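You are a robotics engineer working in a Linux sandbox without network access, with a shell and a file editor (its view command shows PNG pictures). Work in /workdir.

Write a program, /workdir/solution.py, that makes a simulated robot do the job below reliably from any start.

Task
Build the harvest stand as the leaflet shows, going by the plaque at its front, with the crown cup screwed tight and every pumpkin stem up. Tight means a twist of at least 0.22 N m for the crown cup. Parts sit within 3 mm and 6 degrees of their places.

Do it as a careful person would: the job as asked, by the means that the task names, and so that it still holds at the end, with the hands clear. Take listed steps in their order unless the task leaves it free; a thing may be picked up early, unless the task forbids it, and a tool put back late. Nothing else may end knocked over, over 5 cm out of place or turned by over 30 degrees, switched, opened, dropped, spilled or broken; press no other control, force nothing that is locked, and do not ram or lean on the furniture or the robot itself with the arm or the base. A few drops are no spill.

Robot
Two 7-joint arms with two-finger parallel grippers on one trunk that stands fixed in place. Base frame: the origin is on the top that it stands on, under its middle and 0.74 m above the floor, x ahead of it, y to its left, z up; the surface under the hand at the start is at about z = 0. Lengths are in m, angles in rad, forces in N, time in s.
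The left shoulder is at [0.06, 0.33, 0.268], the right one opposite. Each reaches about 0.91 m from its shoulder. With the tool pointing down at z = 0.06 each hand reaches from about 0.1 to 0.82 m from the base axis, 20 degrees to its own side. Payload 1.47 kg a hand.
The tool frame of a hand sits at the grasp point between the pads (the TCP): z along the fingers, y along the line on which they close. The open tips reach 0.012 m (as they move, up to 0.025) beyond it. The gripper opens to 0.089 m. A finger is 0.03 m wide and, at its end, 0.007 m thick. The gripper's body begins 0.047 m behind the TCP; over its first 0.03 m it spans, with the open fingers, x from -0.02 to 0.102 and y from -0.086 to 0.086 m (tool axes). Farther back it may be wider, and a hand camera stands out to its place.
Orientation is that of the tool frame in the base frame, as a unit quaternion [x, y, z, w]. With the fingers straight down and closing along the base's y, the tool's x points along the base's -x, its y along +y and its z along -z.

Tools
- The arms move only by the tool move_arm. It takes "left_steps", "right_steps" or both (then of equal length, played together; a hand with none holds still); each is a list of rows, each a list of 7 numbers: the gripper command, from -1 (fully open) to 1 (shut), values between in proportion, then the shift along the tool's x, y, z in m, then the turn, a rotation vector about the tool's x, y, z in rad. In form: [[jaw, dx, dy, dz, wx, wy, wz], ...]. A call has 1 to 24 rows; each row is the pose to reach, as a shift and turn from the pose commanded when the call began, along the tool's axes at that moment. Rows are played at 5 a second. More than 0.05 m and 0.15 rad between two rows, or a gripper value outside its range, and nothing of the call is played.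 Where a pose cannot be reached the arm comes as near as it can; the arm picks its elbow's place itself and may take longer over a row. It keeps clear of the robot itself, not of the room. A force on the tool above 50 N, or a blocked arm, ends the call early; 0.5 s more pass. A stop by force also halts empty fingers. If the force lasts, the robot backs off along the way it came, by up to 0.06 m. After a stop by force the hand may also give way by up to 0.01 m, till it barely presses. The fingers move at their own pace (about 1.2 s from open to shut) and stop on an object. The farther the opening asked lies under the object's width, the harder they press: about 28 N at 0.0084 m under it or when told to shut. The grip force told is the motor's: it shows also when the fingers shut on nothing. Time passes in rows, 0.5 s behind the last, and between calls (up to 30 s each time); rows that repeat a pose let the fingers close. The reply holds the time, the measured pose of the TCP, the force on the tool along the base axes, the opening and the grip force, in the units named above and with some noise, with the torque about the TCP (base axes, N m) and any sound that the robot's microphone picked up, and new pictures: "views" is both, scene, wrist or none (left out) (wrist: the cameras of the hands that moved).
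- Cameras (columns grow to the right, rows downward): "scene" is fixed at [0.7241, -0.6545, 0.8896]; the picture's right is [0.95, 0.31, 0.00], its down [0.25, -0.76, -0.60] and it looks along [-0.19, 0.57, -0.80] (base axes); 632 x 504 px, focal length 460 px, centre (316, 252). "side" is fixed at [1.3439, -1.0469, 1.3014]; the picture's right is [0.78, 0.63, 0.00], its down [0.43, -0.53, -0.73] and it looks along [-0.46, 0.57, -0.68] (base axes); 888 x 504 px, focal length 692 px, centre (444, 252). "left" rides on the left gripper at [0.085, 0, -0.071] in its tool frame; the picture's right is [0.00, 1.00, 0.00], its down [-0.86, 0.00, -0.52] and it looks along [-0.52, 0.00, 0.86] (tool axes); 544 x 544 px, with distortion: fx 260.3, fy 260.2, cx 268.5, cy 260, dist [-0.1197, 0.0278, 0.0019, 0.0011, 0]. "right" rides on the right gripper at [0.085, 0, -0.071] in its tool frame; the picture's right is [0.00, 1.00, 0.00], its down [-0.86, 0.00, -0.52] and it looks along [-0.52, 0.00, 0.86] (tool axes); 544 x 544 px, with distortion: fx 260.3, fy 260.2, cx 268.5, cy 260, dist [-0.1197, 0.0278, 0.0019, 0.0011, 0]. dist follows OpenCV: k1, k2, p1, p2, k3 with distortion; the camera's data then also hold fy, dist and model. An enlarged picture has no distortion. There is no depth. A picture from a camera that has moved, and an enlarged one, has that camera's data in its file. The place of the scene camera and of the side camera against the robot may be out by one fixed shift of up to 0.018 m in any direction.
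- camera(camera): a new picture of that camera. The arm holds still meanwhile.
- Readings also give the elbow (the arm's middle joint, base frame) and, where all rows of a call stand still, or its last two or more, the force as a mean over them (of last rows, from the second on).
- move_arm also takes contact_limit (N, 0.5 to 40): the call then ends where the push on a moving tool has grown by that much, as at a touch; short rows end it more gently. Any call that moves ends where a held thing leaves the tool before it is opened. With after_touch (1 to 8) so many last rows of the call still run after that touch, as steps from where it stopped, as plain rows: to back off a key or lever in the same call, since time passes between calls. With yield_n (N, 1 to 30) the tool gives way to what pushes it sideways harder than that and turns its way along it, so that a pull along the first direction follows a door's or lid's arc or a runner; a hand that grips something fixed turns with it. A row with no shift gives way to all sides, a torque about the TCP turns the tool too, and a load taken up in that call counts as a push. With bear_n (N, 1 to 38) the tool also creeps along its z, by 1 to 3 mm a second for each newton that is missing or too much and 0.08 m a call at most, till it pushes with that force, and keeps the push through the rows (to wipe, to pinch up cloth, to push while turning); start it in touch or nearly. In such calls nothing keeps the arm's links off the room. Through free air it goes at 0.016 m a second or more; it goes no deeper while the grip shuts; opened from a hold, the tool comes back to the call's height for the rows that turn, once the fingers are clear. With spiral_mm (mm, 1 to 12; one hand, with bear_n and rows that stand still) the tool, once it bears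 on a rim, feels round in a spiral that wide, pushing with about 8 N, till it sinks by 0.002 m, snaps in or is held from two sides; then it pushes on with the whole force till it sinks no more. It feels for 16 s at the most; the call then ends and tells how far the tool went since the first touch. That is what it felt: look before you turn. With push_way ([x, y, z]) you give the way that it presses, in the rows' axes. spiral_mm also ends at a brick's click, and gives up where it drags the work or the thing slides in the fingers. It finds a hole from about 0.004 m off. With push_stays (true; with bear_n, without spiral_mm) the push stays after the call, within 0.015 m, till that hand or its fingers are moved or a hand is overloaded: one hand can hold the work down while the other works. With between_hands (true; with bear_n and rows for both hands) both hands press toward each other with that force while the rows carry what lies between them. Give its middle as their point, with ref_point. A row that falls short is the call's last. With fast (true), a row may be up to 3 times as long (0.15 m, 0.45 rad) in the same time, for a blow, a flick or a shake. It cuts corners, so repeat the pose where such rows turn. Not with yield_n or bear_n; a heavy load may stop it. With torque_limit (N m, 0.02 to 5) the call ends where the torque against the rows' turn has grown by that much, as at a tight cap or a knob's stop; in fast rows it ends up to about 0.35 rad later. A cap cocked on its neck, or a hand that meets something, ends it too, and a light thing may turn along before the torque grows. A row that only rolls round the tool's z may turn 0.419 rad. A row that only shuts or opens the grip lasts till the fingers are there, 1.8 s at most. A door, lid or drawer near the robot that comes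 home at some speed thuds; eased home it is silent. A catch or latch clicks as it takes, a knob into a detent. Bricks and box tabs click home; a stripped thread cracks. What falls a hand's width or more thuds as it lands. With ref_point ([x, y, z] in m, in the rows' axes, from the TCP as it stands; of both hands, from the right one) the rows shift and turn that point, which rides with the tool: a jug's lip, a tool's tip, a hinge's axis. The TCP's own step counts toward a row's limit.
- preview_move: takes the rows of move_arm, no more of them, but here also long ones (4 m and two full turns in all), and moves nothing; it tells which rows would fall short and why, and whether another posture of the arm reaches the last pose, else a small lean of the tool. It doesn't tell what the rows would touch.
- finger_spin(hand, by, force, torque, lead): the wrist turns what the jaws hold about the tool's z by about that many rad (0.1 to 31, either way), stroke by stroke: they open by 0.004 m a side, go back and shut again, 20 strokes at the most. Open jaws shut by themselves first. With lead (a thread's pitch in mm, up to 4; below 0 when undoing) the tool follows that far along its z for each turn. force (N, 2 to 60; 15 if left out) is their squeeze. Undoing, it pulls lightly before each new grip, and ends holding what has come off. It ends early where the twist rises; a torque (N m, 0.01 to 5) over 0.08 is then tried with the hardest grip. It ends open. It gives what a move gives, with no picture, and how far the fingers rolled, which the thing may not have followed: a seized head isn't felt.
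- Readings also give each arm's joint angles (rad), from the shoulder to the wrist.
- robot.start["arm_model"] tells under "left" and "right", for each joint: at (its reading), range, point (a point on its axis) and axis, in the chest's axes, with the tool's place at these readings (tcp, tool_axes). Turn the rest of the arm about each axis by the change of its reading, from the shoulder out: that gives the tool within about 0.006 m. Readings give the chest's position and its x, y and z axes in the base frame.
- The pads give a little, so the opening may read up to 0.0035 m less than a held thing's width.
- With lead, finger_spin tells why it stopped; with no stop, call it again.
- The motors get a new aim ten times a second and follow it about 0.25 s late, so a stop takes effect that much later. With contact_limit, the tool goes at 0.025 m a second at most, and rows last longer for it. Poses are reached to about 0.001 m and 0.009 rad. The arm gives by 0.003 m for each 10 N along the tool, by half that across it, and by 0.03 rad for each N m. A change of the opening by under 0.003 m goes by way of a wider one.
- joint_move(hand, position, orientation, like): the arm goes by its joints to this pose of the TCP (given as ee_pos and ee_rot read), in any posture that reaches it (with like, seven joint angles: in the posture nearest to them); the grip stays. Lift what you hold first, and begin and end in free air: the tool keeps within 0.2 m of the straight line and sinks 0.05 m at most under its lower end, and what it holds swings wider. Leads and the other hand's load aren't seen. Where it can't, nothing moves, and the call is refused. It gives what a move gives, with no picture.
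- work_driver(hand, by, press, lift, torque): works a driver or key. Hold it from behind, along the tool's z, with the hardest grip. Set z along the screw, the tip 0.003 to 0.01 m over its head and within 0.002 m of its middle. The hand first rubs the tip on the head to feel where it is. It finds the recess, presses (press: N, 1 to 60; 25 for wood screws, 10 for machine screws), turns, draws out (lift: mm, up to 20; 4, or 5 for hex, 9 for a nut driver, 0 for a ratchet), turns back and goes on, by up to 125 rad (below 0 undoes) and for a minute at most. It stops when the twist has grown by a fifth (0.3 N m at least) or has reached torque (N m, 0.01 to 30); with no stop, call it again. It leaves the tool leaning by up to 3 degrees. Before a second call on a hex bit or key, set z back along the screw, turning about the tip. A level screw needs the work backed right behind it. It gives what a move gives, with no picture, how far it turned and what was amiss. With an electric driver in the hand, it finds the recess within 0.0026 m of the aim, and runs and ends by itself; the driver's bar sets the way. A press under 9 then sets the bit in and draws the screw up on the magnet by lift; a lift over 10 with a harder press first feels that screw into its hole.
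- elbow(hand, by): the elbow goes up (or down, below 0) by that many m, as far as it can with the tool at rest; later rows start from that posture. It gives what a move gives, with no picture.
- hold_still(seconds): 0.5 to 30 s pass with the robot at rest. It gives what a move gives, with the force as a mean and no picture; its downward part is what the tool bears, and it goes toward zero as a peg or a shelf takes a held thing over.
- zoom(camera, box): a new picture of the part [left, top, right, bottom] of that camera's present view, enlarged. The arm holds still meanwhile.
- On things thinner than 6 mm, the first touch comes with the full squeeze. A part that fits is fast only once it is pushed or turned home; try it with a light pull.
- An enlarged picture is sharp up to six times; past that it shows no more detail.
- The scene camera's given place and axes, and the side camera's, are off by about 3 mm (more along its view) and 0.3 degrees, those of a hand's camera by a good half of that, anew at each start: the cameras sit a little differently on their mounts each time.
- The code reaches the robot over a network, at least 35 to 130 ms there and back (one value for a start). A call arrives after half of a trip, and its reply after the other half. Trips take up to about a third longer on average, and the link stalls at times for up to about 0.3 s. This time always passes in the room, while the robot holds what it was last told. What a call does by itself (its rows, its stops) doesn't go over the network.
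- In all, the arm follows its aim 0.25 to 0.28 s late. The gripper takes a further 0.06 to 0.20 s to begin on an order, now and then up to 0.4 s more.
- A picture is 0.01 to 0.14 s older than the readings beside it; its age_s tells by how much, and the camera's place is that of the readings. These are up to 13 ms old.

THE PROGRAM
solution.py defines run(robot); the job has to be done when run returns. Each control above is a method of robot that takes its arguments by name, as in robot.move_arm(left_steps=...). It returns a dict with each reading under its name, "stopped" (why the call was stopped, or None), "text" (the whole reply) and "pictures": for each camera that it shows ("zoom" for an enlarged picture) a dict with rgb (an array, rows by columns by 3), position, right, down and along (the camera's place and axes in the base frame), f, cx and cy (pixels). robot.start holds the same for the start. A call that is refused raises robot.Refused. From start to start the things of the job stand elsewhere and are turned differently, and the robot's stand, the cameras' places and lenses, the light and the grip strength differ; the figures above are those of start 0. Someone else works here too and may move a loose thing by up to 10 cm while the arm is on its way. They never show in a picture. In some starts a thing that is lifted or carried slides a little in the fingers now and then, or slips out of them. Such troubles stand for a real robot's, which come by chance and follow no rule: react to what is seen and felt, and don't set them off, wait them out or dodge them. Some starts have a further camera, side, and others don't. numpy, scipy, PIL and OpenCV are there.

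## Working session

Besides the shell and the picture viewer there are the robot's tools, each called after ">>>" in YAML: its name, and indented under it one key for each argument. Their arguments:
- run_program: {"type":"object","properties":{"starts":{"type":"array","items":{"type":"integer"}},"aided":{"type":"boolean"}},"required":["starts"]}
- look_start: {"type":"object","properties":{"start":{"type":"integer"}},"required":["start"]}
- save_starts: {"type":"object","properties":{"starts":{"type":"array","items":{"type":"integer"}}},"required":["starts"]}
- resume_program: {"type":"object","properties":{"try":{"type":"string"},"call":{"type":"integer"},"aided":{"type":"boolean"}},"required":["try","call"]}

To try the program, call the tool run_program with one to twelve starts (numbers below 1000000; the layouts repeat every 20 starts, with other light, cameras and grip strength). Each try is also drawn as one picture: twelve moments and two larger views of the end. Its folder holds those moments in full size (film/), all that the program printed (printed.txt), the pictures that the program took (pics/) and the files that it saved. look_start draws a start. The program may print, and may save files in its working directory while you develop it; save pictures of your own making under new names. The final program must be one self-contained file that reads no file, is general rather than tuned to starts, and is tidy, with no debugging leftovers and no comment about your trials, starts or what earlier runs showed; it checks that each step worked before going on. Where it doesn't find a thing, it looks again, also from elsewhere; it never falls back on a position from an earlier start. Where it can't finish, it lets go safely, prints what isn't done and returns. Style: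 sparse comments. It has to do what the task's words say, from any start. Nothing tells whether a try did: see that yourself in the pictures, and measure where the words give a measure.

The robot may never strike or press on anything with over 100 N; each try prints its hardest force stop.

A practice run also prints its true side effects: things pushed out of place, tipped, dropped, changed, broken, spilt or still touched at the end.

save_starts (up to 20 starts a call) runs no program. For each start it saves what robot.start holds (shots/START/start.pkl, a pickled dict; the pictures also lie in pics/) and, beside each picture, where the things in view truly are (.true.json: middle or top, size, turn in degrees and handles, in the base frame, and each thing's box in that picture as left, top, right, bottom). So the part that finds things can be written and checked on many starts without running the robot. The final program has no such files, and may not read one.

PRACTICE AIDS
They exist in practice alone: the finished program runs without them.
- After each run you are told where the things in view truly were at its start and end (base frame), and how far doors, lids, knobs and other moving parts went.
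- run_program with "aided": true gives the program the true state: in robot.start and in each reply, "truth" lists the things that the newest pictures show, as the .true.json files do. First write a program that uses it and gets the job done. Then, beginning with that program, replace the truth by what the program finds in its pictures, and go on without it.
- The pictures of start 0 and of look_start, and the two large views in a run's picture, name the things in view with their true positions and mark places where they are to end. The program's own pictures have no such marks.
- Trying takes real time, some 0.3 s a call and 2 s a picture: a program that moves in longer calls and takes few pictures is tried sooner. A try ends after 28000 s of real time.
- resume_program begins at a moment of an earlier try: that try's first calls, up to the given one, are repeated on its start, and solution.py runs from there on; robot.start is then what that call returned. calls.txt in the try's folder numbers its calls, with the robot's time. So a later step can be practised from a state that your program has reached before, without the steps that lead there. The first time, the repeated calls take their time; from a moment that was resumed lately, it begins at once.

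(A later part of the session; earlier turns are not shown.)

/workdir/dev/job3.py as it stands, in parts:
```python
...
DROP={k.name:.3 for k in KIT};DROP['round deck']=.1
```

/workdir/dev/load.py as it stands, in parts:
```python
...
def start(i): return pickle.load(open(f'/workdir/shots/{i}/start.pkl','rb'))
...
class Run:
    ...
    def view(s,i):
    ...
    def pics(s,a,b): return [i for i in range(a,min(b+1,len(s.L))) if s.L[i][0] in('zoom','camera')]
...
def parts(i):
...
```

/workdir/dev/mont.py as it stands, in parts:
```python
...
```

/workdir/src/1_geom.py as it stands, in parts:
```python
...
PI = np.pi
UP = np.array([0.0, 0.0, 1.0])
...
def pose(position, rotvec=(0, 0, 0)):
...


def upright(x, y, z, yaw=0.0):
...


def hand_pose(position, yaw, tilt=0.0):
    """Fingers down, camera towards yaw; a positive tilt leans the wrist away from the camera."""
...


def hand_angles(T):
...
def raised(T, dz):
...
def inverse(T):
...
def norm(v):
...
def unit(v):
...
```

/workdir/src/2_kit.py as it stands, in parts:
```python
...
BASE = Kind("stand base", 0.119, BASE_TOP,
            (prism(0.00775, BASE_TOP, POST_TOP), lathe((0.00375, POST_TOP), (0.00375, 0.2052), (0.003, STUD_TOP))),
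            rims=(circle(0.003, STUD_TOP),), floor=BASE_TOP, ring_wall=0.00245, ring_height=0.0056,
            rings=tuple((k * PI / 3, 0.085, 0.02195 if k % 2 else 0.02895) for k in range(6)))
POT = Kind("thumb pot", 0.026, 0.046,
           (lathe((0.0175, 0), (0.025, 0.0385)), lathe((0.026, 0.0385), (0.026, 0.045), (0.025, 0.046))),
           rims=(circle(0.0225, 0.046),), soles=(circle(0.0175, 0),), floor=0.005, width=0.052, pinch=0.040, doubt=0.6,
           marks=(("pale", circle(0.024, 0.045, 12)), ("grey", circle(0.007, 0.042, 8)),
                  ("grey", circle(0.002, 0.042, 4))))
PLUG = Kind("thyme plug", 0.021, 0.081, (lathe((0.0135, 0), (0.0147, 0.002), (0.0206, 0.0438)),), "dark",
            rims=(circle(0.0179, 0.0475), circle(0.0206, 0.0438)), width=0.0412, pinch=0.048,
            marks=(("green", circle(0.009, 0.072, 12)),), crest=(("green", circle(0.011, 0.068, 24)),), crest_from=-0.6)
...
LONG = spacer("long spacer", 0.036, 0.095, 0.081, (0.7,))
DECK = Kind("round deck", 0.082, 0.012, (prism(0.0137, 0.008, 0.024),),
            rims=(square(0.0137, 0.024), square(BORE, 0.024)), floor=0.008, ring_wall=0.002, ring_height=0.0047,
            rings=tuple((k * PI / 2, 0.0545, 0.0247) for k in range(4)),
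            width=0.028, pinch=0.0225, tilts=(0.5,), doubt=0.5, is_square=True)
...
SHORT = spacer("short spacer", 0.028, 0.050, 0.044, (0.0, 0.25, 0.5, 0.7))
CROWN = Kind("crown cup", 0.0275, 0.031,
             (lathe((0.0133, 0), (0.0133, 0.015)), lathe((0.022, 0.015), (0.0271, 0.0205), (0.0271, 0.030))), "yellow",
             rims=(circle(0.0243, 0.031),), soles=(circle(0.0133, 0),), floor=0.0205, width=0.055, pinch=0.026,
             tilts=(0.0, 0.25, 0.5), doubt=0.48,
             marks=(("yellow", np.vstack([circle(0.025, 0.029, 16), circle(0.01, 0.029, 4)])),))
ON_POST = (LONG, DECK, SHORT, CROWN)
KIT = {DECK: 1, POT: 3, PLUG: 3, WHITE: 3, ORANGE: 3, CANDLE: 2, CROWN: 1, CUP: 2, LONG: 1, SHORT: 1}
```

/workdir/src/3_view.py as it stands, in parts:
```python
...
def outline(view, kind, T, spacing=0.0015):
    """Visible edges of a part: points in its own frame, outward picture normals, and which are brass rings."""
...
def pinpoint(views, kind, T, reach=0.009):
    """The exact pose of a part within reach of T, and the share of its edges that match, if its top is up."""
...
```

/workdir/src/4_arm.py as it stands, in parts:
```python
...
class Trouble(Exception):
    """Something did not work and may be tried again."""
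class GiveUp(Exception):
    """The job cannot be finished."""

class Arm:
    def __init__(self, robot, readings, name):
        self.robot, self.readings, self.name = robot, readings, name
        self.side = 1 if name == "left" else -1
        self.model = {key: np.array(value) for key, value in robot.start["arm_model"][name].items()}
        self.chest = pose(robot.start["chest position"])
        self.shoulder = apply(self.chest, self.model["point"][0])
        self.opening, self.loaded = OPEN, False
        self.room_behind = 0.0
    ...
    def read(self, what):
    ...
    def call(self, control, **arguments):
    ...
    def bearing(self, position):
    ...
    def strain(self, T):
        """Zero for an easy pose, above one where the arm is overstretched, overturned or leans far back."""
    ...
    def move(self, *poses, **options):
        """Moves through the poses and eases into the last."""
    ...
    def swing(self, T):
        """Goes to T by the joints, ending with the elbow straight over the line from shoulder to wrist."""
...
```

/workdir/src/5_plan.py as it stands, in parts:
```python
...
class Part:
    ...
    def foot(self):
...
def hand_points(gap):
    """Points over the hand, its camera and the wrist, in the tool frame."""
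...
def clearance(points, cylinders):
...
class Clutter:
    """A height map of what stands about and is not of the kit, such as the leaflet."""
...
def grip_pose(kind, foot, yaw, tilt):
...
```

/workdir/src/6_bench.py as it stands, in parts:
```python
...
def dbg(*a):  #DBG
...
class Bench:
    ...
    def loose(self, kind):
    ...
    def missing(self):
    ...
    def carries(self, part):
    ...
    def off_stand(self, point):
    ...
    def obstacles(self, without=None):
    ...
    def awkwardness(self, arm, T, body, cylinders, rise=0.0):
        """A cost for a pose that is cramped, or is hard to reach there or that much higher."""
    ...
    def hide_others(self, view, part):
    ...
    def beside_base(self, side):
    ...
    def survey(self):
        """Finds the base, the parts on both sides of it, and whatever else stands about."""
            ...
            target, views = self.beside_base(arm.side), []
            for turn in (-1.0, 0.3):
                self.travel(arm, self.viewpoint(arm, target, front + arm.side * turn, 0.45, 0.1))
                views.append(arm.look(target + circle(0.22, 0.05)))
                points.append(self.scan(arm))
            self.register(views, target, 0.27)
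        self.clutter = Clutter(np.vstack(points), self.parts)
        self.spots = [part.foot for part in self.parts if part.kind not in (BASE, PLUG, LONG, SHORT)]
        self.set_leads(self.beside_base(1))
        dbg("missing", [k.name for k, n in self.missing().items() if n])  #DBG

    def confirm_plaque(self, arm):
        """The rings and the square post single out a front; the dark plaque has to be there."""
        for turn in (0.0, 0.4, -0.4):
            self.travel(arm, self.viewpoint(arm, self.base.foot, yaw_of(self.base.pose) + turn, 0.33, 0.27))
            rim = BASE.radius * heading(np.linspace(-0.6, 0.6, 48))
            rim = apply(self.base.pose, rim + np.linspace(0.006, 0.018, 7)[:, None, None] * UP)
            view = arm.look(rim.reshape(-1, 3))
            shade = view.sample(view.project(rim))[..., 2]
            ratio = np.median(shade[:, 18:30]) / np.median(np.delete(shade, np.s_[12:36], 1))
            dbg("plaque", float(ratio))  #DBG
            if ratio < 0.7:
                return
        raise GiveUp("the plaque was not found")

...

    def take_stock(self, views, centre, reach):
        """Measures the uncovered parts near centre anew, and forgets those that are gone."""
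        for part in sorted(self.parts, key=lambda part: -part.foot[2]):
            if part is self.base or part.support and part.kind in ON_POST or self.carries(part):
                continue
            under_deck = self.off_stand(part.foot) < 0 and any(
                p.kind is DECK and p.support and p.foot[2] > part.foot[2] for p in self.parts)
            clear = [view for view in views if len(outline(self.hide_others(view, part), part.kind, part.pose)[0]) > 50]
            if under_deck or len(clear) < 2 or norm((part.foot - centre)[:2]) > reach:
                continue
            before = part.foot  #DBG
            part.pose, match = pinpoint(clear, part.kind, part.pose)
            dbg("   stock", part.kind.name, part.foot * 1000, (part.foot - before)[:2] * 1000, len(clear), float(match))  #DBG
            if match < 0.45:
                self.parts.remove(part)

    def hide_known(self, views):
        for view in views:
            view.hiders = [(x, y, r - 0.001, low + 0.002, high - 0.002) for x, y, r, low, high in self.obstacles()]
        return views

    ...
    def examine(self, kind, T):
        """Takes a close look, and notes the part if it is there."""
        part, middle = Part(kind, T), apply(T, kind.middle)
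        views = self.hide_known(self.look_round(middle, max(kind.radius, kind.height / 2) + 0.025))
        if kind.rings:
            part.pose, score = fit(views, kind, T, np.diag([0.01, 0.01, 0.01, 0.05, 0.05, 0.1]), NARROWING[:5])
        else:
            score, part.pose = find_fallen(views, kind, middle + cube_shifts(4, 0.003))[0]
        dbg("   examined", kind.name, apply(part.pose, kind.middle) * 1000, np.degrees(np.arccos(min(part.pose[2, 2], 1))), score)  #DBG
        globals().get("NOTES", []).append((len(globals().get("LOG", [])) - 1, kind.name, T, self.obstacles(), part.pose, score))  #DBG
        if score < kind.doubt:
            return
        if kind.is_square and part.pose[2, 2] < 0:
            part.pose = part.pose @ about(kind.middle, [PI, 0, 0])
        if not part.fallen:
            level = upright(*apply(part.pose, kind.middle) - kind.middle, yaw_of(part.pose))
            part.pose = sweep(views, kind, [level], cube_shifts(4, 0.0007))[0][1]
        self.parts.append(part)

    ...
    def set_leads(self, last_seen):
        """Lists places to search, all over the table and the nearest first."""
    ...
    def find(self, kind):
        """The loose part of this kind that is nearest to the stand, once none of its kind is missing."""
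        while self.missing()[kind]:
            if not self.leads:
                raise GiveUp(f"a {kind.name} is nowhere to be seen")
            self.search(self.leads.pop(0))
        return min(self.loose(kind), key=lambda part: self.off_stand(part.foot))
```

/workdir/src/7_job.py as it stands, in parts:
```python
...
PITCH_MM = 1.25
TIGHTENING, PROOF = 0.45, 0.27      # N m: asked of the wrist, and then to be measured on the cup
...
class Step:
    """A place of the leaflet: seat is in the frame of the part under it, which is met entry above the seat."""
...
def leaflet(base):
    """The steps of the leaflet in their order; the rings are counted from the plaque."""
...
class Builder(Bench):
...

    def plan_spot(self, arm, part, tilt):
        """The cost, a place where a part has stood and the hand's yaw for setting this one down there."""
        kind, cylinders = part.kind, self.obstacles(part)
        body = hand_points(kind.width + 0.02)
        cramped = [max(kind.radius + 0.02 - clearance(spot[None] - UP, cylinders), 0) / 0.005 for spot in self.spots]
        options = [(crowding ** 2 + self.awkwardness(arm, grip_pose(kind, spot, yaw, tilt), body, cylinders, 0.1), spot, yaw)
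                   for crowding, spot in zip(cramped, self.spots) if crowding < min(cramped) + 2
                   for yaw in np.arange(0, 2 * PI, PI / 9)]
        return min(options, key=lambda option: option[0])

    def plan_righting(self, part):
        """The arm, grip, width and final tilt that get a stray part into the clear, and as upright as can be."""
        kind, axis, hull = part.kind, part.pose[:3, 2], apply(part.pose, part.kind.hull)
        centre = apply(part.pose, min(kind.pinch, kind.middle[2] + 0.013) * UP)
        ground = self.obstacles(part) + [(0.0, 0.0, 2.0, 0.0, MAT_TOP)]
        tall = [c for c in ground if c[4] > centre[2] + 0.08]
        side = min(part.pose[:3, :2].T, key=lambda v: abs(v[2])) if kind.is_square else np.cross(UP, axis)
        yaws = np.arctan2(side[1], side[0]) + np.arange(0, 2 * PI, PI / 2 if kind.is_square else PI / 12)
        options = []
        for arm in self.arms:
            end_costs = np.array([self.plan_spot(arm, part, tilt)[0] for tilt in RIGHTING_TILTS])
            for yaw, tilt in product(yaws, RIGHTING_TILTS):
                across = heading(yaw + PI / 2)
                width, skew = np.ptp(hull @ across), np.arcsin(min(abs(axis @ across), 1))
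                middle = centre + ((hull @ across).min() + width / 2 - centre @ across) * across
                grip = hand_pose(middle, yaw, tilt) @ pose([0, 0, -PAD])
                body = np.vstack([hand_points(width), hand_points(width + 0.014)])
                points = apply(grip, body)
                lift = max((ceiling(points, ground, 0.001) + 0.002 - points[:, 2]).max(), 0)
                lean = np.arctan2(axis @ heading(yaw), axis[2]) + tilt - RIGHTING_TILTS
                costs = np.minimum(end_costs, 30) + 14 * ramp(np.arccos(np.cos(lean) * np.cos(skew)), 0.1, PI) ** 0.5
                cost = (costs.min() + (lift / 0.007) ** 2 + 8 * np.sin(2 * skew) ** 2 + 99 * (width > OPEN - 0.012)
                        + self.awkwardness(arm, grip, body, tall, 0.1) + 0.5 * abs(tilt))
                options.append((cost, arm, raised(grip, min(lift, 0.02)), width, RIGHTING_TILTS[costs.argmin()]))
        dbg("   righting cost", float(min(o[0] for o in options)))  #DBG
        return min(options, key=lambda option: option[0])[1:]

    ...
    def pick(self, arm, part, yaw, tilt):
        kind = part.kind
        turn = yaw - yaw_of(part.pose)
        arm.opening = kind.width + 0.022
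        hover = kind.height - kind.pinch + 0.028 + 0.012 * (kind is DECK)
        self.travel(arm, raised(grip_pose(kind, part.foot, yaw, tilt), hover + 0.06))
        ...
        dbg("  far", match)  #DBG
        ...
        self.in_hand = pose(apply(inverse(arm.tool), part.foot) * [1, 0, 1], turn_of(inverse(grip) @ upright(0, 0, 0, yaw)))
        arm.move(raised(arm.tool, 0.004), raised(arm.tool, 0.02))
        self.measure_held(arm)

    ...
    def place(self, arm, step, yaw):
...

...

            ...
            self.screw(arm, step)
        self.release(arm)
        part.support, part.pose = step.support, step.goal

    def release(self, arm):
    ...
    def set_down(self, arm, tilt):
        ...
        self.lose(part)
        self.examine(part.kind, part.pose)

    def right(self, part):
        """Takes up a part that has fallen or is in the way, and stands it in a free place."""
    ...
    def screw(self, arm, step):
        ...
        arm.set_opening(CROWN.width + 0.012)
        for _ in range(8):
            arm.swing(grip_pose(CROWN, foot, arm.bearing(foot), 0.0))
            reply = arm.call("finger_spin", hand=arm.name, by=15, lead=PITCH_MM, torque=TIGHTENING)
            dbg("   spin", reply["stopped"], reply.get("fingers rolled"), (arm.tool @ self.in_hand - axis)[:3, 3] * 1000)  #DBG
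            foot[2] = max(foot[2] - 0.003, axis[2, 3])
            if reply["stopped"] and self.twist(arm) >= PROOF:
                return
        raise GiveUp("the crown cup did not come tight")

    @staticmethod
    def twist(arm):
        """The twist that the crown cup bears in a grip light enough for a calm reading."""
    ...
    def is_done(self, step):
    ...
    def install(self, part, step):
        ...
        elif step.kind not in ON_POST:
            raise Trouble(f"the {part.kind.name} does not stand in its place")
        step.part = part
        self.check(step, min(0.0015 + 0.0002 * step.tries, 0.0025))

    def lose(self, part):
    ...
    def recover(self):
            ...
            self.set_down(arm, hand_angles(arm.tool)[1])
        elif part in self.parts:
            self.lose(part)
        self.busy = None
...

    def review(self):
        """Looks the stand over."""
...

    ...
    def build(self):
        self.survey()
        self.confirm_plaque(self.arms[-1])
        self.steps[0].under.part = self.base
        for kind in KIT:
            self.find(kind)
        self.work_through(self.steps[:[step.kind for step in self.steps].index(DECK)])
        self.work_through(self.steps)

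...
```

```bash
cd /workdir && python3 - <<'E'
import glob,pickle,re,numpy as np
for f in sorted(glob.glob('runs/0[12]*/dbg.txt')):
    lines=open(f).read().split('\n');L=None;drop=-99
    for l in lines:
        if ' DROP' in l: drop=int(l.split()[0])
        if 'TROUBLE' in l and ('empty' in l or 'slipped' in l or 'lost' in l):
            i=int(l.split()[0])
            if i-drop<6 or '022_' in f: continue
            L=L or pickle.load(open(f.replace('dbg.txt','log.pkl'),'rb'))
            n,a,r=L[i];h='left' if 'left' in l else 'right'
            j=max(k for k in range(i) if isinstance(L[k][2],dict) and L[k][2].get(h+'_finger_force',99)<3)
            print(f[5:-8],i,n,'dt',round(r['time_s']-L[j][2]['time_s'],1),i-j,np.round(L[j][2][h+'_ee_pos'],3),np.round(r[h+'_ee_pos'],3),(r['stopped'] or '')[:50])
E
```

```text
019_start12 232 move_arm dt 2.9 2 [ 0.412 -0.341  0.045] [ 0.412 -0.34   0.065] 
025_start17 1150 joint_move dt 6.9 5 [0.348 0.218 0.042] [0.402 0.081 0.27 ] stopped (left hand): the held thing left the tool;
025_start2 699 move_arm dt 1.1 1 [0.398 0.218 0.123] [0.398 0.218 0.116] stopped in row 1 (left hand): the held thing left 
025_start3 195 move_arm dt 5.3 4 [ 0.503 -0.255  0.068] [ 0.504 -0.256  0.203] stopped in row 6 (right hand): the held thing left
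025_start3 524 move_arm dt 5.3 4 [0.529 0.218 0.041] [0.53  0.216 0.212] stopped in row 6 (left hand): the held thing left 
025_start6 507 move_arm dt 3.1 2 [ 0.426 -0.391  0.045] [ 0.426 -0.39   0.064] 
025_start6 694 move_arm dt 5.2 4 [0.523 0.232 0.04 ] [0.524 0.232 0.203] stopped in row 6 (left hand): the held thing left 
```

```bash
cd /workdir && cat > dev/seat.py <<'E'
from load import *
import re,collections
res=collections.defaultdict(list)
for d in sys.argv[1:]:
    R=Run(d);done=collections.Counter();last=-1
    for l in open(f'/workdir/runs/{d}/dbg.txt'):
        m=re.match(r'\d+ calib \w+ [\d.]+ \[.*?\] \[(.*?)\] (\S+)',l)
        if m: B=upright(*np.array(eval(m[1]))/1000,np.radians(float(m[2])))
        m=re.match(r'\d+ ([a-z ]+) (left|right) tilt',l)
        if m: cur=m[1]
        if '  placed' in l: done[cur]+=1
        if 'GIVEUP' in l: break
        m=re.match(r'(\d+) +stand',l)
        if m and int(m[1])!=last:
            last=int(m[1]);views=[R.view(i) for i in R.pics(last-30,last)[-3:]]
            b=Builder.__new__(Builder);b.held=None;b.base=Part(BASE,B.copy());b.parts=[b.base];root=Step(BASE,part=b.base);b.steps=leaflet(root);n=collections.Counter()
            for s in b.steps:
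                n[s.kind.name]+=1
                if n[s.kind.name]<=done[s.kind.name]: s.part=Part(s.kind,s.goal,s.support);b.parts.append(s.part)
            for s in b.steps:
                if s.support is None or s.part and b.carries(s.part): continue
                p=s.part or Part(s.kind,s.goal)
                if any(q.kind in ON_POST and q.foot[2]>p.foot[2]+.001 and (q.kind is DECK or p.kind in ON_POST) for q in b.parts): continue
                clear=[v for v in views if len(outline(b.hide_others(v,p),p.kind,p.pose)[0])>50]
                if len(clear)<2: res[s.kind.name,'unclear'].append((0,0));continue
                T,mm=pinpoint(clear,p.kind,p.pose)
                res[s.kind.name,str(bool(s.part))].append((mm,norm(T[:3,3]-p.foot)*1000))
for k,v in sorted(res.items()):
    v=np.array(v);print(k,len(v),np.percentile(v[:,0],[0,10,50,90,100]),np.percentile(v[:,1],[0,50,100]))
E
cd dev && time python3 seat.py 025_start2 025_start3 025_start4 025_start17 024_start5
```

```text
Traceback (most recent call last):
  File "/workdir/dev/seat.py", line 19, in <module>
    if n[s.kind.name]<=done[s.kind.name]: s.part=Part(s.kind,s.goal,s.support);b.parts.append(s.part)
                                                             ^^^^^^
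  File "/workdir/src/7_job.py", line 25, in goal
    return self.support.pose @ pose(self.seat)
           ^^^^^^^^^^^^^^^^^
AttributeError: 'NoneType' object has no attribute 'pose'

real	0m3.463s
user	0m3.048s
sys	0m0.194s
```

```bash
cd /workdir/dev && sed -i 's/if n\[s.kind.name\]<=done\[s.kind.name\]:/if n[s.kind.name]<=done[s.kind.name] and s.support:/' seat.py && time python3 seat.py 025_start2 025_start3 025_start4 025_start17 024_start5; grep -E 'placed|check' ../runs/025_start2/dbg.txt | grep -A1 placed | grep check | cut -c1-70 | tr '\n' ';' | sed 's/  */ /g'
```

```text
('candle', 'False') 1 [0. 0. 0. 0. 0.] [7.32 7.32 7.32]
('candle', 'True') 15 [0.6  0.73 0.79 0.85 0.91] [1.08 1.97 2.35]
('candle cup', 'True') 1 [0.72 0.72 0.72 0.72 0.72] [1.31 1.31 1.31]
('crown cup', 'False') 22 [0.19 0.2  0.26 0.32 0.34] [ 3.57  9.72 12.16]
('long spacer', 'False') 14 [0.09 0.12 0.14 0.2  0.2 ] [ 1.86 13.8  15.19]
('long spacer', 'True') 2 [0.83 0.84 0.88 0.91 0.92] [0.56 0.6  0.63]
('orange pumpkin', 'False') 5 [0. 0. 0. 0. 0.] [0.57 3.94 4.95]
('orange pumpkin', 'True') 11 [0.78 0.78 0.83 0.86 0.88] [0.09 1.14 1.91]
('orange pumpkin', 'unclear') 2 [0. 0. 0. 0. 0.] [0. 0. 0.]
('round deck', 'False') 16 [0.05 0.06 0.08 0.1  0.12] [0.35 0.88 2.85]
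('short spacer', 'False') 20 [0.   0.23 0.28 0.34 0.34] [ 7.25  9.05 10.31]
('short spacer', 'True') 2 [0.78 0.78 0.8  0.81 0.81] [0.38 0.4  0.43]
('thumb pot', 'False') 11 [0.2  0.21 0.24 0.29 0.3 ] [ 4.72  9.72 11.32]
('thumb pot', 'True') 11 [0.84 0.86 0.91 0.96 0.98] [0.28 0.83 1.82]
('thyme plug', 'False') 11 [0. 0. 0. 0. 0.] [0.94 2.93 7.28]
('thyme plug', 'True') 26 [0.39 0.46 0.55 0.66 0.72] [0.2  1.57 5.66]
('white pumpkin', 'False') 36 [0. 0. 0. 0. 0.] [ 0.2   3.49 10.15]
('white pumpkin', 'True') 12 [0.74 0.76 0.78 0.84 0.85] [0.15 0.89 2.06]
108 check thumb pot [-0.51, -0.03] 0.0;131 check thumb pot [0.03, -0.56] -0.0;155 check thumb pot [0.5, 0.03] -0.0;175 check thyme plug [0.53, 0.26] -0.0;196 check thyme plug [-0.96, 0.58] -0.0;216 check thyme plug [0.2, -0.54] -0.0;238 check white pumpkin [-0.55, 0.84] 0.0;261 check white pumpkin [-0.25, -0.03] 0.0;284 check white pumpkin [-0.21, 0.49] 0.0;437 check long spacer [0.11, 0.52] -0.19;474 check round deck [0.36, -0.23] 0.28;496 check candle cup [0.83, -0.72] -0.0;519 check candle cup [1.19, 0.67] 0.0;543 check candle [0.67, -0.55] -0.0;647 check candle [-0.06, -1.16] 0.0;740 check orange pumpkin [0.97, -0.18] -0.0;765 check orange pumpkin [2.1, 1.12] -0.0;790 check orange pumpkin [0.38, 0.09] 0.0;862 check short spacer [0.43, 0.15] 0.74;1025 check crown cup [-0.15, -0.07] 0.0;1052 check orange pumpkin [0.85, 0.41] 0.0;
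real	0m11.368s
user	0m15.524s
sys	0m0.220s
```

```bash
cd /workdir && cat dev/ed.py && cp -r src dev/src_v2 && cat > /tmp/e.py <<'E'
import sys;sys.path.insert(0,'/workdir/dev')
def sub(f,a,b):
    p='/workdir/src/'+f;s=open(p).read();assert s.count(a)==1,(f,a[:50],s.count(a));open(p,'w').write(s.replace(a,b))
def between(f,a,b,new):
    p='/workdir/src/'+f;s=open(p).read();i=s.index(a);j=s.index(b,i);open(p,'w').write(s[:i]+new+s[j:])
between('6_bench.py','    def take_stock','    def hide_known','''    def verify(self, views, part):
        """Measures a part anew and tells whether it is there; None where the pictures cannot tell."""
        under_deck = self.off_stand(part.foot) < 0 and any(
            p.kind is DECK and p.support and p.foot[2] > part.foot[2] for p in self.parts)
        clear = [view for view in views if len(outline(self.hide_others(view, part), part.kind, part.pose)[0]) > 50]
        if under_deck or len(clear) < 2:
            return None
        before = part.foot  #DBG
        part.pose, match = pinpoint(clear, part.kind, part.pose)
        dbg("   stock", part.kind.name, part.foot * 1000, (part.foot - before)[:2] * 1000, len(clear), float(match))  #DBG
        return bool(match > (0.25 if part.kind.crest else 0.47))

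    def take_stock(self, views, centre, reach):
        """Measures the uncovered parts near centre anew, and forgets those that are gone."""
        for part in sorted(self.parts, key=lambda part: -part.foot[2]):
            fixed = part is self.base or part.support and part.kind in ON_POST or self.carries(part)
            if not fixed and norm((part.foot - centre)[:2]) < reach and self.verify(views, part) is False:
                self.parts.remove(part)

''')
sub('6_bench.py','        while self.missing()[kind]:\n            if not self.leads','        while self.missing()[kind] or not self.loose(kind):\n            if not self.leads')
sub('7_job.py','''    def review(self):''','''    def take_stock(self, views, centre, reach):
        """Also notes missing parts that have landed in their seats."""
        super().take_stock(views, centre, reach)
        for step in self.steps:
            vacant = not self.is_done(step) and (step.support is self.base or self.is_done(step.under))
            if vacant and self.missing()[step.kind] and step.kind is not CROWN:
                part = Part(step.kind, step.goal, step.support)
                if self.verify(views, part):
                    self.parts.append(part)
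                    step.part = part

    def review(self):''')
sub('7_job.py','''        self.release(arm)
        part.support, part.pose = step.support, step.goal
''','''        step.part, part.support, part.pose = part, step.support, step.goal
        self.release(arm)
''')
sub('7_job.py','''            raise Trouble(f"the {part.kind.name} does not stand in its place")
        step.part = part
''','''            raise Trouble(f"the {part.kind.name} does not show in its place")
''')
sub('7_job.py','        elif part in self.parts:\n            self.lose(part)','        elif part in self.loose(part.kind):\n            self.lose(part)')
sub('7_job.py','arm.move(raised(arm.tool, 0.004), raised(arm.tool, 0.02))','arm.move(raised(arm.tool, 0.004), raised(arm.tool, 0.02), contact_limit=10)')
between('7_job.py','        for _ in range(8):\n            arm.swing','        raise GiveUp("the crown','''        for _ in range(8):
            with suppress(Trouble):
                arm.swing(grip_pose(CROWN, foot, arm.bearing(foot), 0.0))
                reply = arm.call("finger_spin", hand=arm.name, by=15, lead=PITCH_MM, torque=TIGHTENING)
                dbg("   spin", reply["stopped"], reply.get("fingers rolled"), (arm.tool @ self.in_hand - axis)[:3, 3] * 1000)  #DBG
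                foot[2] = max(foot[2] - 0.003, axis[2, 3])
                if reply["stopped"] and self.twist(arm) >= PROOF:
                    return
''')
E
python3 /tmp/e.py; grep -n "class Trouble" -A3 src/4_arm.py
```

```text
def sub(f,*pairs):
    f='/workdir/'+f;s=open(f).read()
    for a,b in zip(pairs[::2],pairs[1::2]):
        assert s.count(a)==1,(s.count(a),a)
        s=s.replace(a,b)
    open(f,'w').write(s)
def between(f,a,b,new):
    f='/workdir/'+f;s=open(f).read();assert s.count(a)==1,(s.count(a),a)
    i=s.index(a);j=s.index(b,i+1) if b else len(s)
    open(f,'w').write(s[:i]+new+s[j:])
11:class Trouble(Exception):
12-    """Something did not work and may be tried again."""
13-
14-
```

```bash
cd /workdir && cat > /tmp/e.py <<'E'
import sys;sys.path.insert(0,'/workdir/dev')
from ed import *
sub('src/7_job.py','raised(arm.tool, 0.02), contact_limit=10)','raised(arm.tool, 0.02))')
between('src/7_job.py','    def plan_spot','    def plan_righting','''    def plan_spot(self, arm, part, tilt):
        """The cost, a place where a part has stood and the hand's yaw for setting this one down there."""
        def cost(spot, yaw):
            if_it_topples = min(arm.strain(raised(grip_pose(kind, spot, yaw, -0.35), 0.05)), 3)
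            return self.awkwardness(arm, grip_pose(kind, spot, yaw, tilt), body, cylinders, 0.1) + if_it_topples

        kind, cylinders = part.kind, self.obstacles(part)
        body = hand_points(kind.width + 0.02)
        cramped = [max(kind.radius + 0.02 - clearance(spot[None] - UP, cylinders), 0) / 0.005 for spot in self.spots]
        options = [(crowding ** 2 + cost(spot, yaw), spot, yaw)
                   for crowding, spot in zip(cramped, self.spots) if crowding < min(cramped) + 2
                   for yaw in np.arange(0, 2 * PI, PI / 9)]
        return min(options, key=lambda option: option[0])

''')
sub('src/7_job.py','''        self.examine(part.kind, part.pose)

''','''        found = self.examine(part.kind, part.pose)
        if not found or found.fallen:
            arm.mishaps.append(T)

''')
sub('src/6_bench.py','''        if score < kind.doubt:
            return
''','''        if score < kind.doubt:
            return None
''','''        self.parts.append(part)

    def search''','''        self.parts.append(part)
        return part

    def search''')
E
python3 /tmp/e.py; cd dev; cat > r17.py <<'E'
from load import *
i=int(sys.argv[1]);st=start(i);b=Builder(type('R',(),{'start':st}));P=parts(i)
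b.parts=[Part(k,T) for k,T in P];b.base=next(p for p in b.parts if p.kind is BASE);b.steps[0].under.part=b.base
b.spots=[p.foot.copy() for p in b.parts if p.kind not in (BASE,PLUG,LONG,SHORT)]
for s,p in zip(b.steps,b.loose(POT)): p.pose=s.goal;p.support=b.base;s.part=p
b.clutter=Clutter(np.zeros((0,3)),[]);b.clutter.heights=Run(f'025_start{i}').state['clutter']
pl=b.loose(PLUG)[0];pl=min(b.loose(PLUG),key=lambda p:b.off_stand(p.foot))
def lay(x,y,yaw): pl.pose=upright(x,y,.024,yaw)@pose([0,0,0],[0,1.41,0])@upright(*-PLUG.middle)
lay(*eval(sys.argv[2]))
for k in range(5):
    t=time.time();arm,grip,w,tilt=b.plan_righting(pl);c,spot,yaw=b.plan_spot(arm,pl,tilt)
    T=hand_pose(spot,yaw,tilt);ax=(T@inverse(grip)@pl.pose)[:3,2];lean=np.degrees(np.arccos(ax[2]))
    print(arm.name,np.degrees(hand_angles(grip)),spot*1000,np.degrees([yaw,tilt]),round(c,1),'lean',round(lean),round(time.time()-t,1))
    if lean<12:break
    arm.mishaps.append(T);lay(*(spot+.02*unit(ax*[1,1,0]))[:2],np.arctan2(ax[1],ax[0]))
E
python3 r17.py 17 '(.73,-.185,-1.05)'; python3 r17.py 17 '(.8,-.25,-.5)';python3 r17.py 17 '(.8,-.25,2.5)'; python3 r17.py 7 '(.68,-.3,0)'; rm -f dbg.txt
```

```text
right [-60.16  38.67] [ 652. -108.    8.] [300.    63.03] 0.2 lean 56 1.3
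right [-60.   -18.14] [ 724. -171.    8.] [300.    63.03] 1.8 lean 0 1.3
right [-28.65  14.32] [ 652. -108.    8.] [300.    63.03] 0.2 lean 32 1.3
right [-60.   -18.14] [ 724. -171.    8.] [300.    63.03] 1.8 lean 0 1.3
right [128.24 -34.38] [ 652. -108.    8.] [300.    46.79] 0.0 lean 15 1.2
right [32.65 -1.91] [ 652. -108.    8.] [300.    63.03] 1.1 lean 16 1.2
right [-60.   -18.14] [ 724. -171.    8.] [300.    63.03] 2.1 lean 0 1.3
right [ -0.   -10.03] [ 590. -349.    8.] [260.    63.03] 0.0 lean 8 1.2
```

```bash
cd /workdir && cat > /tmp/e.py <<'E'
import sys;sys.path.insert(0,'/workdir/dev')
from ed import *
sub('src/6_bench.py','''        self.set_leads(self.beside_base(1))
''','''        self.set_leads(self.beside_base(1))
        self.confirm_plaque(self.arms[-1])
''','raise GiveUp("the plaque was not found")','raise Trouble("the plaque was not found")')
sub('src/7_job.py','''        self.survey()
        self.confirm_plaque(self.arms[-1])
        self.steps[0].under.part = self.base
        for kind in KIT:
            self.find(kind)
''','''        persist(self.survey)
        self.steps[0].under.part = self.base
        for kind in KIT:
            persist(self.find, kind)
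''')
sub('src/4_arm.py','''class Arm:''','''def persist(action, *arguments):
    for _ in range(3):
        with suppress(Trouble):
            return action(*arguments)
    return action(*arguments)


class Arm:''')
E
python3 /tmp/e.py; sh dev/mk.sh; ls shots shots/3 shots/3/pics pics | head -60; ls runs | head -20; python3 -c "
import json,glob
d=json.load(open(glob.glob('/workdir/shots/3/pics/*scene.true.json')[0]));print(d.keys());print([t['name'] for t in d['things']]);print(d['things'][0])"
```

```text
pics:

shots:
0
1
10
11
12
13
14
15
16
17
18
19
2
3
4
5
6
7
8
9

shots/3:
pics
start.pkl

shots/3/pics:
000_left.json
000_left.png
000_left.true.json
000_right.json
000_right.png
000_right.true.json
000_scene.json
000_scene.png
000_scene.true.json
000_side.json
000_side.png
000_side.true.json
002_start19
003_start19
004_start11
005_start11
006_start0
006_start1
006_start17
007_start0
008_start0
008_start1
008_start17
009_start0
009_start2
009_start3
010_start3
011_start4
011_start5
012_start4
013_start4
014_start4
dict_keys(['time_s', 'things'])
['stand base', 'thumb pot', 'thyme plug', 'baby pumpkin', 'thumb pot', 'thyme plug', 'baby pumpkin', 'thumb pot', 'thyme plug', 'baby pumpkin', 'long spacer', 'short spacer', 'round deck', 'candle cup', 'beeswax candle', 'candle cup']
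{'name': 'stand base', 'centre': [0.507, -0.046, 0.103], 'size': [0.238, 0.238, 0.206], 'yaw': 89.0, 'tilt': 0, 'foot_top_z': [0.0, 0.206], 'box': [237, 206, 352, 321]}
```

>>> run_program:
  starts: [21,37,28,29,30,31]

```text
start 21: the program ran to its end; ended at 1219 s after 755 calls; force stops 0; side effects: none; picture: runs/026_start21/film.png
truly, at the start (base frame, m): stand base middle [0.458, -0.035, 0.103], turned 136.0 degrees; thumb pot middle [0.827, -0.27, 0.031], turned 134.0 degrees; thyme plug middle [0.763, -0.332, 0.049], turned 134.0 degrees; baby pumpkin middle [0.691, -0.402, 0.029], turned 134.0 degrees; thumb pot middle [0.761, -0.202, 0.031], turned 134.0 degrees; thyme plug middle [0.697, -0.264, 0.049], turned 134.0 degrees; baby pumpkin middle [0.625, -0.333, 0.029], turned 174.0 degrees; thumb pot middle [0.696, -0.133, 0.031], turned 134.0 degrees; thyme plug middle [0.631, -0.195, 0.049], turned 134.0 degrees; baby pumpkin middle [0.559, -0.265, 0.029], turned -146.0 degrees; long spacer middle [0.06, 0.152, 0.056], turned 135.0 degrees; short spacer middle [0.11, 0.202, 0.033], turned 135.0 degrees; round deck middle [0.199, 0.093, 0.02], turned 135.0 degrees; candle cup middle [0.343, 0.117, 0.019], turned 135.0 degrees; beeswax candle middle [0.238, 0.221, 0.031], turned 135.0 degrees; candle cup middle [0.29, 0.17, 0.019], turned 135.0 degrees
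truly, at the end (base frame, m): stand base middle [0.458, -0.035, 0.103], turned 136.0 degrees; thumb pot middle [0.542, -0.055, 0.047], turned -169.0 degrees; thyme plug middle [0.54, -0.055, 0.07], turned -128.0 degrees; baby pumpkin middle [0.481, -0.116, 0.045], turned -180.0 degrees; thumb pot middle [0.399, -0.097, 0.047], turned -9.0 degrees; thyme plug middle [0.398, -0.096, 0.07], turned -159.0 degrees; baby pumpkin middle [0.377, -0.015, 0.045], turned -8.0 degrees; thumb pot middle [0.434, 0.048, 0.047], turned 110.0 degrees; thyme plug middle [0.435, 0.049, 0.07], turned -166.0 degrees; baby pumpkin middle [0.516, 0.025, 0.045], turned 165.0 degrees; long spacer middle [0.458, -0.034, 0.071], turned -44.0 degrees; short spacer middle [0.458, -0.034, 0.168], turned 46.0 degrees; round deck middle [0.458, -0.035, 0.131], turned 47.0 degrees; candle cup middle [0.417, 0.003, 0.138], turned 112.0 degrees; beeswax candle middle [0.417, 0.004, 0.154], turned 121.0 degrees; candle cup middle [0.498, -0.071, 0.138], turned 91.0 degrees
the white pumpkin is not where it was; trying again
the stand base is not where it was; trying again
real 1527 cpu 81

start 37: the program ran to its end; ended at 1142 s after 695 calls; force stops 0; side effects: none; picture: runs/026_start37/film.png
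truly, at the start (base frame, m): stand base middle [0.437, -0.045, 0.103], turned 136.0 degrees; thumb pot middle [0.796, -0.233, 0.031], turned 139.0 degrees; thyme plug middle [0.737, -0.3, 0.049], turned 139.0 degrees; baby pumpkin middle [0.672, -0.376, 0.029], turned 139.0 degrees; thumb pot middle [0.724, -0.171, 0.031], turned 139.0 degrees; thyme plug middle [0.665, -0.238, 0.049], turned 139.0 degrees; baby pumpkin middle [0.6, -0.314, 0.029], turned 179.0 degrees; thumb pot middle [0.652, -0.108, 0.031], turned 139.0 degrees; thyme plug middle [0.593, -0.176, 0.049], turned 139.0 degrees; baby pumpkin middle [0.528, -0.252, 0.029], turned -141.0 degrees; long spacer middle [0.06, 0.152, 0.056], turned 135.0 degrees; short spacer middle [0.11, 0.202, 0.033], turned 135.0 degrees; round deck middle [0.199, 0.093, 0.02], turned 135.0 degrees; candle cup middle [0.343, 0.117, 0.019], turned 135.0 degrees; beeswax candle middle [0.238, 0.221, 0.031], turned 135.0 degrees; candle cup middle [0.29, 0.17, 0.019], turned 135.0 degrees
truly, at the end (base frame, m): stand base middle [0.437, -0.045, 0.103], turned 136.0 degrees; thumb pot middle [0.52, -0.064, 0.047], turned -175.0 degrees; thyme plug middle [0.518, -0.063, 0.07], turned -117.0 degrees; baby pumpkin middle [0.461, -0.127, 0.045], turned 135.0 degrees; thumb pot middle [0.379, -0.106, 0.047], turned 135.0 degrees; thyme plug middle [0.379, -0.106, 0.07], turned 147.0 degrees; baby pumpkin middle [0.355, -0.023, 0.045], turned -15.0 degrees; thumb pot middle [0.414, 0.036, 0.047], turned -165.0 degrees; thyme plug middle [0.413, 0.037, 0.07], turned -163.0 degrees; baby pumpkin middle [0.496, 0.017, 0.045], turned -95.0 degrees; long spacer middle [0.437, -0.044, 0.071], turned -44.0 degrees; short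 spacer middle [0.437, -0.044, 0.168], turned 46.0 degrees; round deck middle [0.438, -0.045, 0.131], turned 47.0 degrees; candle cup middle [0.399, -0.008, 0.138], turned 132.0 degrees; beeswax candle middle [0.399, -0.008, 0.154], turned -38.0 degrees; candle cup middle [0.478, -0.082, 0.138], turned 91.0 degrees
the candle cup is not where it was; trying again
the stand base is not where it was; trying again
real 1353 cpu 80

start 28: the program ran to its end; ended at 991 s after 613 calls; force stops 0; side effects: none; picture: runs/026_start28/film.png
truly, at the start (base frame, m): stand base middle [0.457, -0.042, 0.103], turned 91.0 degrees; thumb pot middle [0.598, -0.457, 0.031], turned 94.0 degrees; thyme plug middle [0.509, -0.463, 0.049], turned 94.0 degrees; baby pumpkin middle [0.409, -0.47, 0.029], turned 94.0 degrees; thumb pot middle [0.592, -0.362, 0.031], turned 94.0 degrees; thyme plug middle [0.503, -0.368, 0.049], turned 94.0 degrees; baby pumpkin middle [0.402, -0.375, 0.029], turned 134.0 degrees; thumb pot middle [0.585, -0.268, 0.031], turned 94.0 degrees; thyme plug middle [0.496, -0.273, 0.049], turned 94.0 degrees; baby pumpkin middle [0.396, -0.28, 0.029], turned 174.0 degrees; long spacer middle [0.347, 0.383, 0.056], turned 91.0 degrees; short spacer middle [0.417, 0.384, 0.033], turned 91.0 degrees; round deck middle [0.405, 0.244, 0.02], turned 91.0 degrees; candle cup middle [0.524, 0.16, 0.019], turned 91.0 degrees; beeswax candle middle [0.523, 0.308, 0.031], turned 91.0 degrees; candle cup middle [0.523, 0.235, 0.019], turned 91.0 degrees
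truly, at the end (base frame, m): stand base middle [0.457, -0.042, 0.103], turned 91.0 degrees; thumb pot middle [0.499, -0.115, 0.047], turned 85.0 degrees; thyme plug middle [0.501, -0.113, 0.07], turned 90.0 degrees; baby pumpkin middle [0.415, -0.116, 0.045], turned 74.0 degrees; thumb pot middle [0.371, -0.043, 0.047], turned 154.0 degrees; thyme plug middle [0.372, -0.043, 0.07], turned 166.0 degrees; baby pumpkin middle [0.414, 0.031, 0.045], turned -55.0 degrees; thumb pot middle [0.498, 0.032, 0.047], turned -172.0 degrees; thyme plug middle [0.499, 0.031, 0.07], turned 72.0 degrees; baby pumpkin middle [0.541, -0.041, 0.045], turned 116.0 degrees; long spacer middle [0.457, -0.041, 0.071], turned -179.0 degrees; short spacer middle [0.456, -0.041, 0.168], turned 91.0 degrees; round deck middle [0.457, -0.042, 0.131], turned -177.0 degrees; candle cup middle [0.454, 0.014, 0.138], turned 72.0 degrees; beeswax candle middle [0.453, 0.013, 0.154], turned 72.0 degrees; candle cup middle [0.46, -0.095, 0.138], turned 54.0 degrees
the thumb pot is not where it was; trying again
real 1167 cpu 58

start 29: the program ran to its end; ended at 1037 s after 643 calls; force stops 0; side effects: none; picture: runs/026_start29/film.png
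truly, at the start (base frame, m): stand base middle [0.479, -0.046, 0.103], turned 92.0 degrees; thumb pot middle [0.594, -0.433, 0.031], turned 92.0 degrees; thyme plug middle [0.505, -0.436, 0.049], turned 92.0 degrees; baby pumpkin middle [0.405, -0.441, 0.029], turned 92.0 degrees; thumb pot middle [0.59, -0.338, 0.031], turned 92.0 degrees; thyme plug middle [0.501, -0.341, 0.049], turned 92.0 degrees; baby pumpkin middle [0.401, -0.346, 0.029], turned 132.0 degrees; thumb pot middle [0.586, -0.243, 0.031], turned 92.0 degrees; thyme plug middle [0.497, -0.246, 0.049], turned 92.0 degrees; baby pumpkin middle [0.397, -0.25, 0.029], turned 172.0 degrees; long spacer middle [0.35, 0.365, 0.056], turned 90.0 degrees; short spacer middle [0.42, 0.365, 0.033], turned 90.0 degrees; round deck middle [0.407, 0.225, 0.02], turned 90.0 degrees; candle cup middle [0.525, 0.14, 0.019], turned 90.0 degrees; beeswax candle middle [0.525, 0.288, 0.031], turned 90.0 degrees; candle cup middle [0.525, 0.215, 0.019], turned 90.0 degrees
truly, at the end (base frame, m): stand base middle [0.478, -0.046, 0.103], turned 92.0 degrees; thumb pot middle [0.525, -0.117, 0.047], turned 87.0 degrees; thyme plug middle [0.526, -0.116, 0.07], turned 85.0 degrees; baby pumpkin middle [0.44, -0.121, 0.045], turned -5.0 degrees; thumb pot middle [0.392, -0.049, 0.047], turned 155.0 degrees; thyme plug middle [0.391, -0.049, 0.07], turned 162.0 degrees; baby pumpkin middle [0.435, 0.026, 0.045], turned -119.0 degrees; thumb pot middle [0.518, 0.029, 0.047], turned 85.0 degrees; thyme plug middle [0.519, 0.03, 0.07], turned 74.0 degrees; baby pumpkin middle [0.564, -0.043, 0.045], turned 139.0 degrees; long spacer middle [0.479, -0.046, 0.071], turned -178.0 degrees; short spacer middle [0.478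, -0.046, 0.168], turned 92.0 degrees; round deck middle [0.478, -0.046, 0.131], turned -178.0 degrees; candle cup middle [0.475, 0.008, 0.138], turned -19.0 degrees; beeswax candle middle [0.475, 0.007, 0.154], turned 72.0 degrees; candle cup middle [0.48, -0.101, 0.138], turned 52.0 degrees
real 1291 cpu 56

start 30: the program ran to its end; ended at 927 s after 608 calls; force stops 0; side effects: none; picture: runs/026_start30/film.png
truly, at the start (base frame, m): stand base middle [0.45, -0.046, 0.103], turned 92.0 degrees; thumb pot middle [0.593, -0.43, 0.031], turned 91.0 degrees; thyme plug middle [0.504, -0.432, 0.049], turned 91.0 degrees; baby pumpkin middle [0.403, -0.435, 0.029], turned 91.0 degrees; thumb pot middle [0.591, -0.336, 0.031], turned 91.0 degrees; thyme plug middle [0.502, -0.337, 0.049], turned 91.0 degrees; baby pumpkin middle [0.401, -0.339, 0.029], turned 131.0 degrees; thumb pot middle [0.589, -0.241, 0.031], turned 91.0 degrees; thyme plug middle [0.5, -0.242, 0.049], turned 91.0 degrees; baby pumpkin middle [0.399, -0.244, 0.029], turned 171.0 degrees; long spacer middle [0.35, 0.365, 0.056], turned 90.0 degrees; short spacer middle [0.42, 0.365, 0.033], turned 90.0 degrees; round deck middle [0.407, 0.225, 0.02], turned 90.0 degrees; candle cup middle [0.525, 0.14, 0.019], turned 90.0 degrees; beeswax candle middle [0.525, 0.288, 0.031], turned 90.0 degrees; candle cup middle [0.525, 0.215, 0.019], turned 90.0 degrees
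truly, at the end (base frame, m): stand base middle [0.45, -0.046, 0.103], turned 92.0 degrees; thumb pot middle [0.494, -0.12, 0.047], turned 84.0 degrees; thyme plug middle [0.496, -0.119, 0.07], turned 89.0 degrees; baby pumpkin middle [0.41, -0.122, 0.045], turned 63.0 degrees; thumb pot middle [0.365, -0.05, 0.047], turned 133.0 degrees; thyme plug middle [0.365, -0.049, 0.07], turned 164.0 degrees; baby pumpkin middle [0.405, 0.025, 0.045], turned -137.0 degrees; thumb pot middle [0.491, 0.028, 0.047], turned 81.0 degrees; thyme plug middle [0.491, 0.029, 0.07], turned 71.0 degrees; baby pumpkin middle [0.534, -0.044, 0.045], turned 142.0 degrees; long spacer middle [0.45, -0.047, 0.071], turned 92.0 degrees; short spacer middle [0.45, -0.046, 0.168], turned 92.0 degrees; round deck middle [0.45, -0.046, 0.131], turned 92.0 degrees; candle cup middle [0.448, 0.007, 0.138], turned 71.0 degrees; beeswax candle middle [0.449, 0.007, 0.154], turned 71.0 degrees; candle cup middle [0.452, -0.102, 0.138], turned 53.0 degrees
real 1173 cpu 56

start 31: the program ran to its end; ended at 680 s after 472 calls; force stops 0; side effects: none; picture: runs/026_start31/film.png
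truly, at the start (base frame, m): stand base middle [0.506, -0.048, 0.103], turned 89.0 degrees; thumb pot middle [0.587, -0.462, 0.031], turned 90.0 degrees; thyme plug middle [0.498, -0.461, 0.049], turned 90.0 degrees; baby pumpkin middle [0.397, -0.461, 0.029], turned 90.0 degrees; thumb pot middle [0.588, -0.367, 0.031], turned 90.0 degrees; thyme plug middle [0.498, -0.366, 0.049], turned 90.0 degrees; baby pumpkin middle [0.398, -0.366, 0.029], turned 130.0 degrees; thumb pot middle [0.588, -0.272, 0.031], turned 90.0 degrees; thyme plug middle [0.499, -0.271, 0.049], turned 90.0 degrees; baby pumpkin middle [0.398, -0.27, 0.029], turned 170.0 degrees; long spacer middle [0.35, 0.365, 0.056], turned 90.0 degrees; short spacer middle [0.42, 0.365, 0.033], turned 90.0 degrees; round deck middle [0.407, 0.225, 0.02], turned 90.0 degrees; candle cup middle [0.525, 0.14, 0.019], turned 90.0 degrees; beeswax candle middle [0.525, 0.288, 0.031], turned 90.0 degrees; candle cup middle [0.525, 0.215, 0.019], turned 90.0 degrees
truly, at the end (base frame, m): stand base middle [0.506, -0.048, 0.103], turned 89.0 degrees; thumb pot middle [0.546, -0.124, 0.047], turned 82.0 degrees; thyme plug middle [0.547, -0.122, 0.07], turned 85.0 degrees; baby pumpkin middle [0.462, -0.12, 0.045], turned -12.0 degrees; thumb pot middle [0.42, -0.046, 0.047], turned 129.0 degrees; thyme plug middle [0.42, -0.046, 0.07], turned 170.0 degrees; baby pumpkin middle [0.466, 0.026, 0.045], turned -142.0 degrees; thumb pot middle [0.55, 0.023, 0.047], turned 108.0 degrees; thyme plug middle [0.55, 0.023, 0.07], turned 66.0 degrees; baby pumpkin middle [0.59, -0.051, 0.045], turned 139.0 degrees; long spacer middle [0.506, -0.049, 0.072], turned 179.0 degrees; short spacer middle [0.42, 0.365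, 0.033], turned 90.0 degrees; round deck middle [0.463, 0.162, 0.034], turned 133.0 degrees; candle cup middle [0.527, 0.14, 0.019], turned 89.0 degrees; beeswax candle middle [0.525, 0.288, 0.031], turned 90.0 degrees; candle cup middle [0.525, 0.215, 0.019], turned 90.0 degrees
the left hand is empty; trying again
the round deck is not where it was; trying again
the round deck is not where it was; trying again
the round deck is not where it was; trying again
the round deck is not where it was; trying again
the left hand did not get a hold; trying again
the round deck is not where it was; trying again
Stopping, as the round deck could not be set in its place. Not in place: round deck, candle cup, candle cup, candle, candle, orange pumpkin, orange pumpkin, short spacer, crown cup, orange pumpkin.
real 787 cpu 70
```

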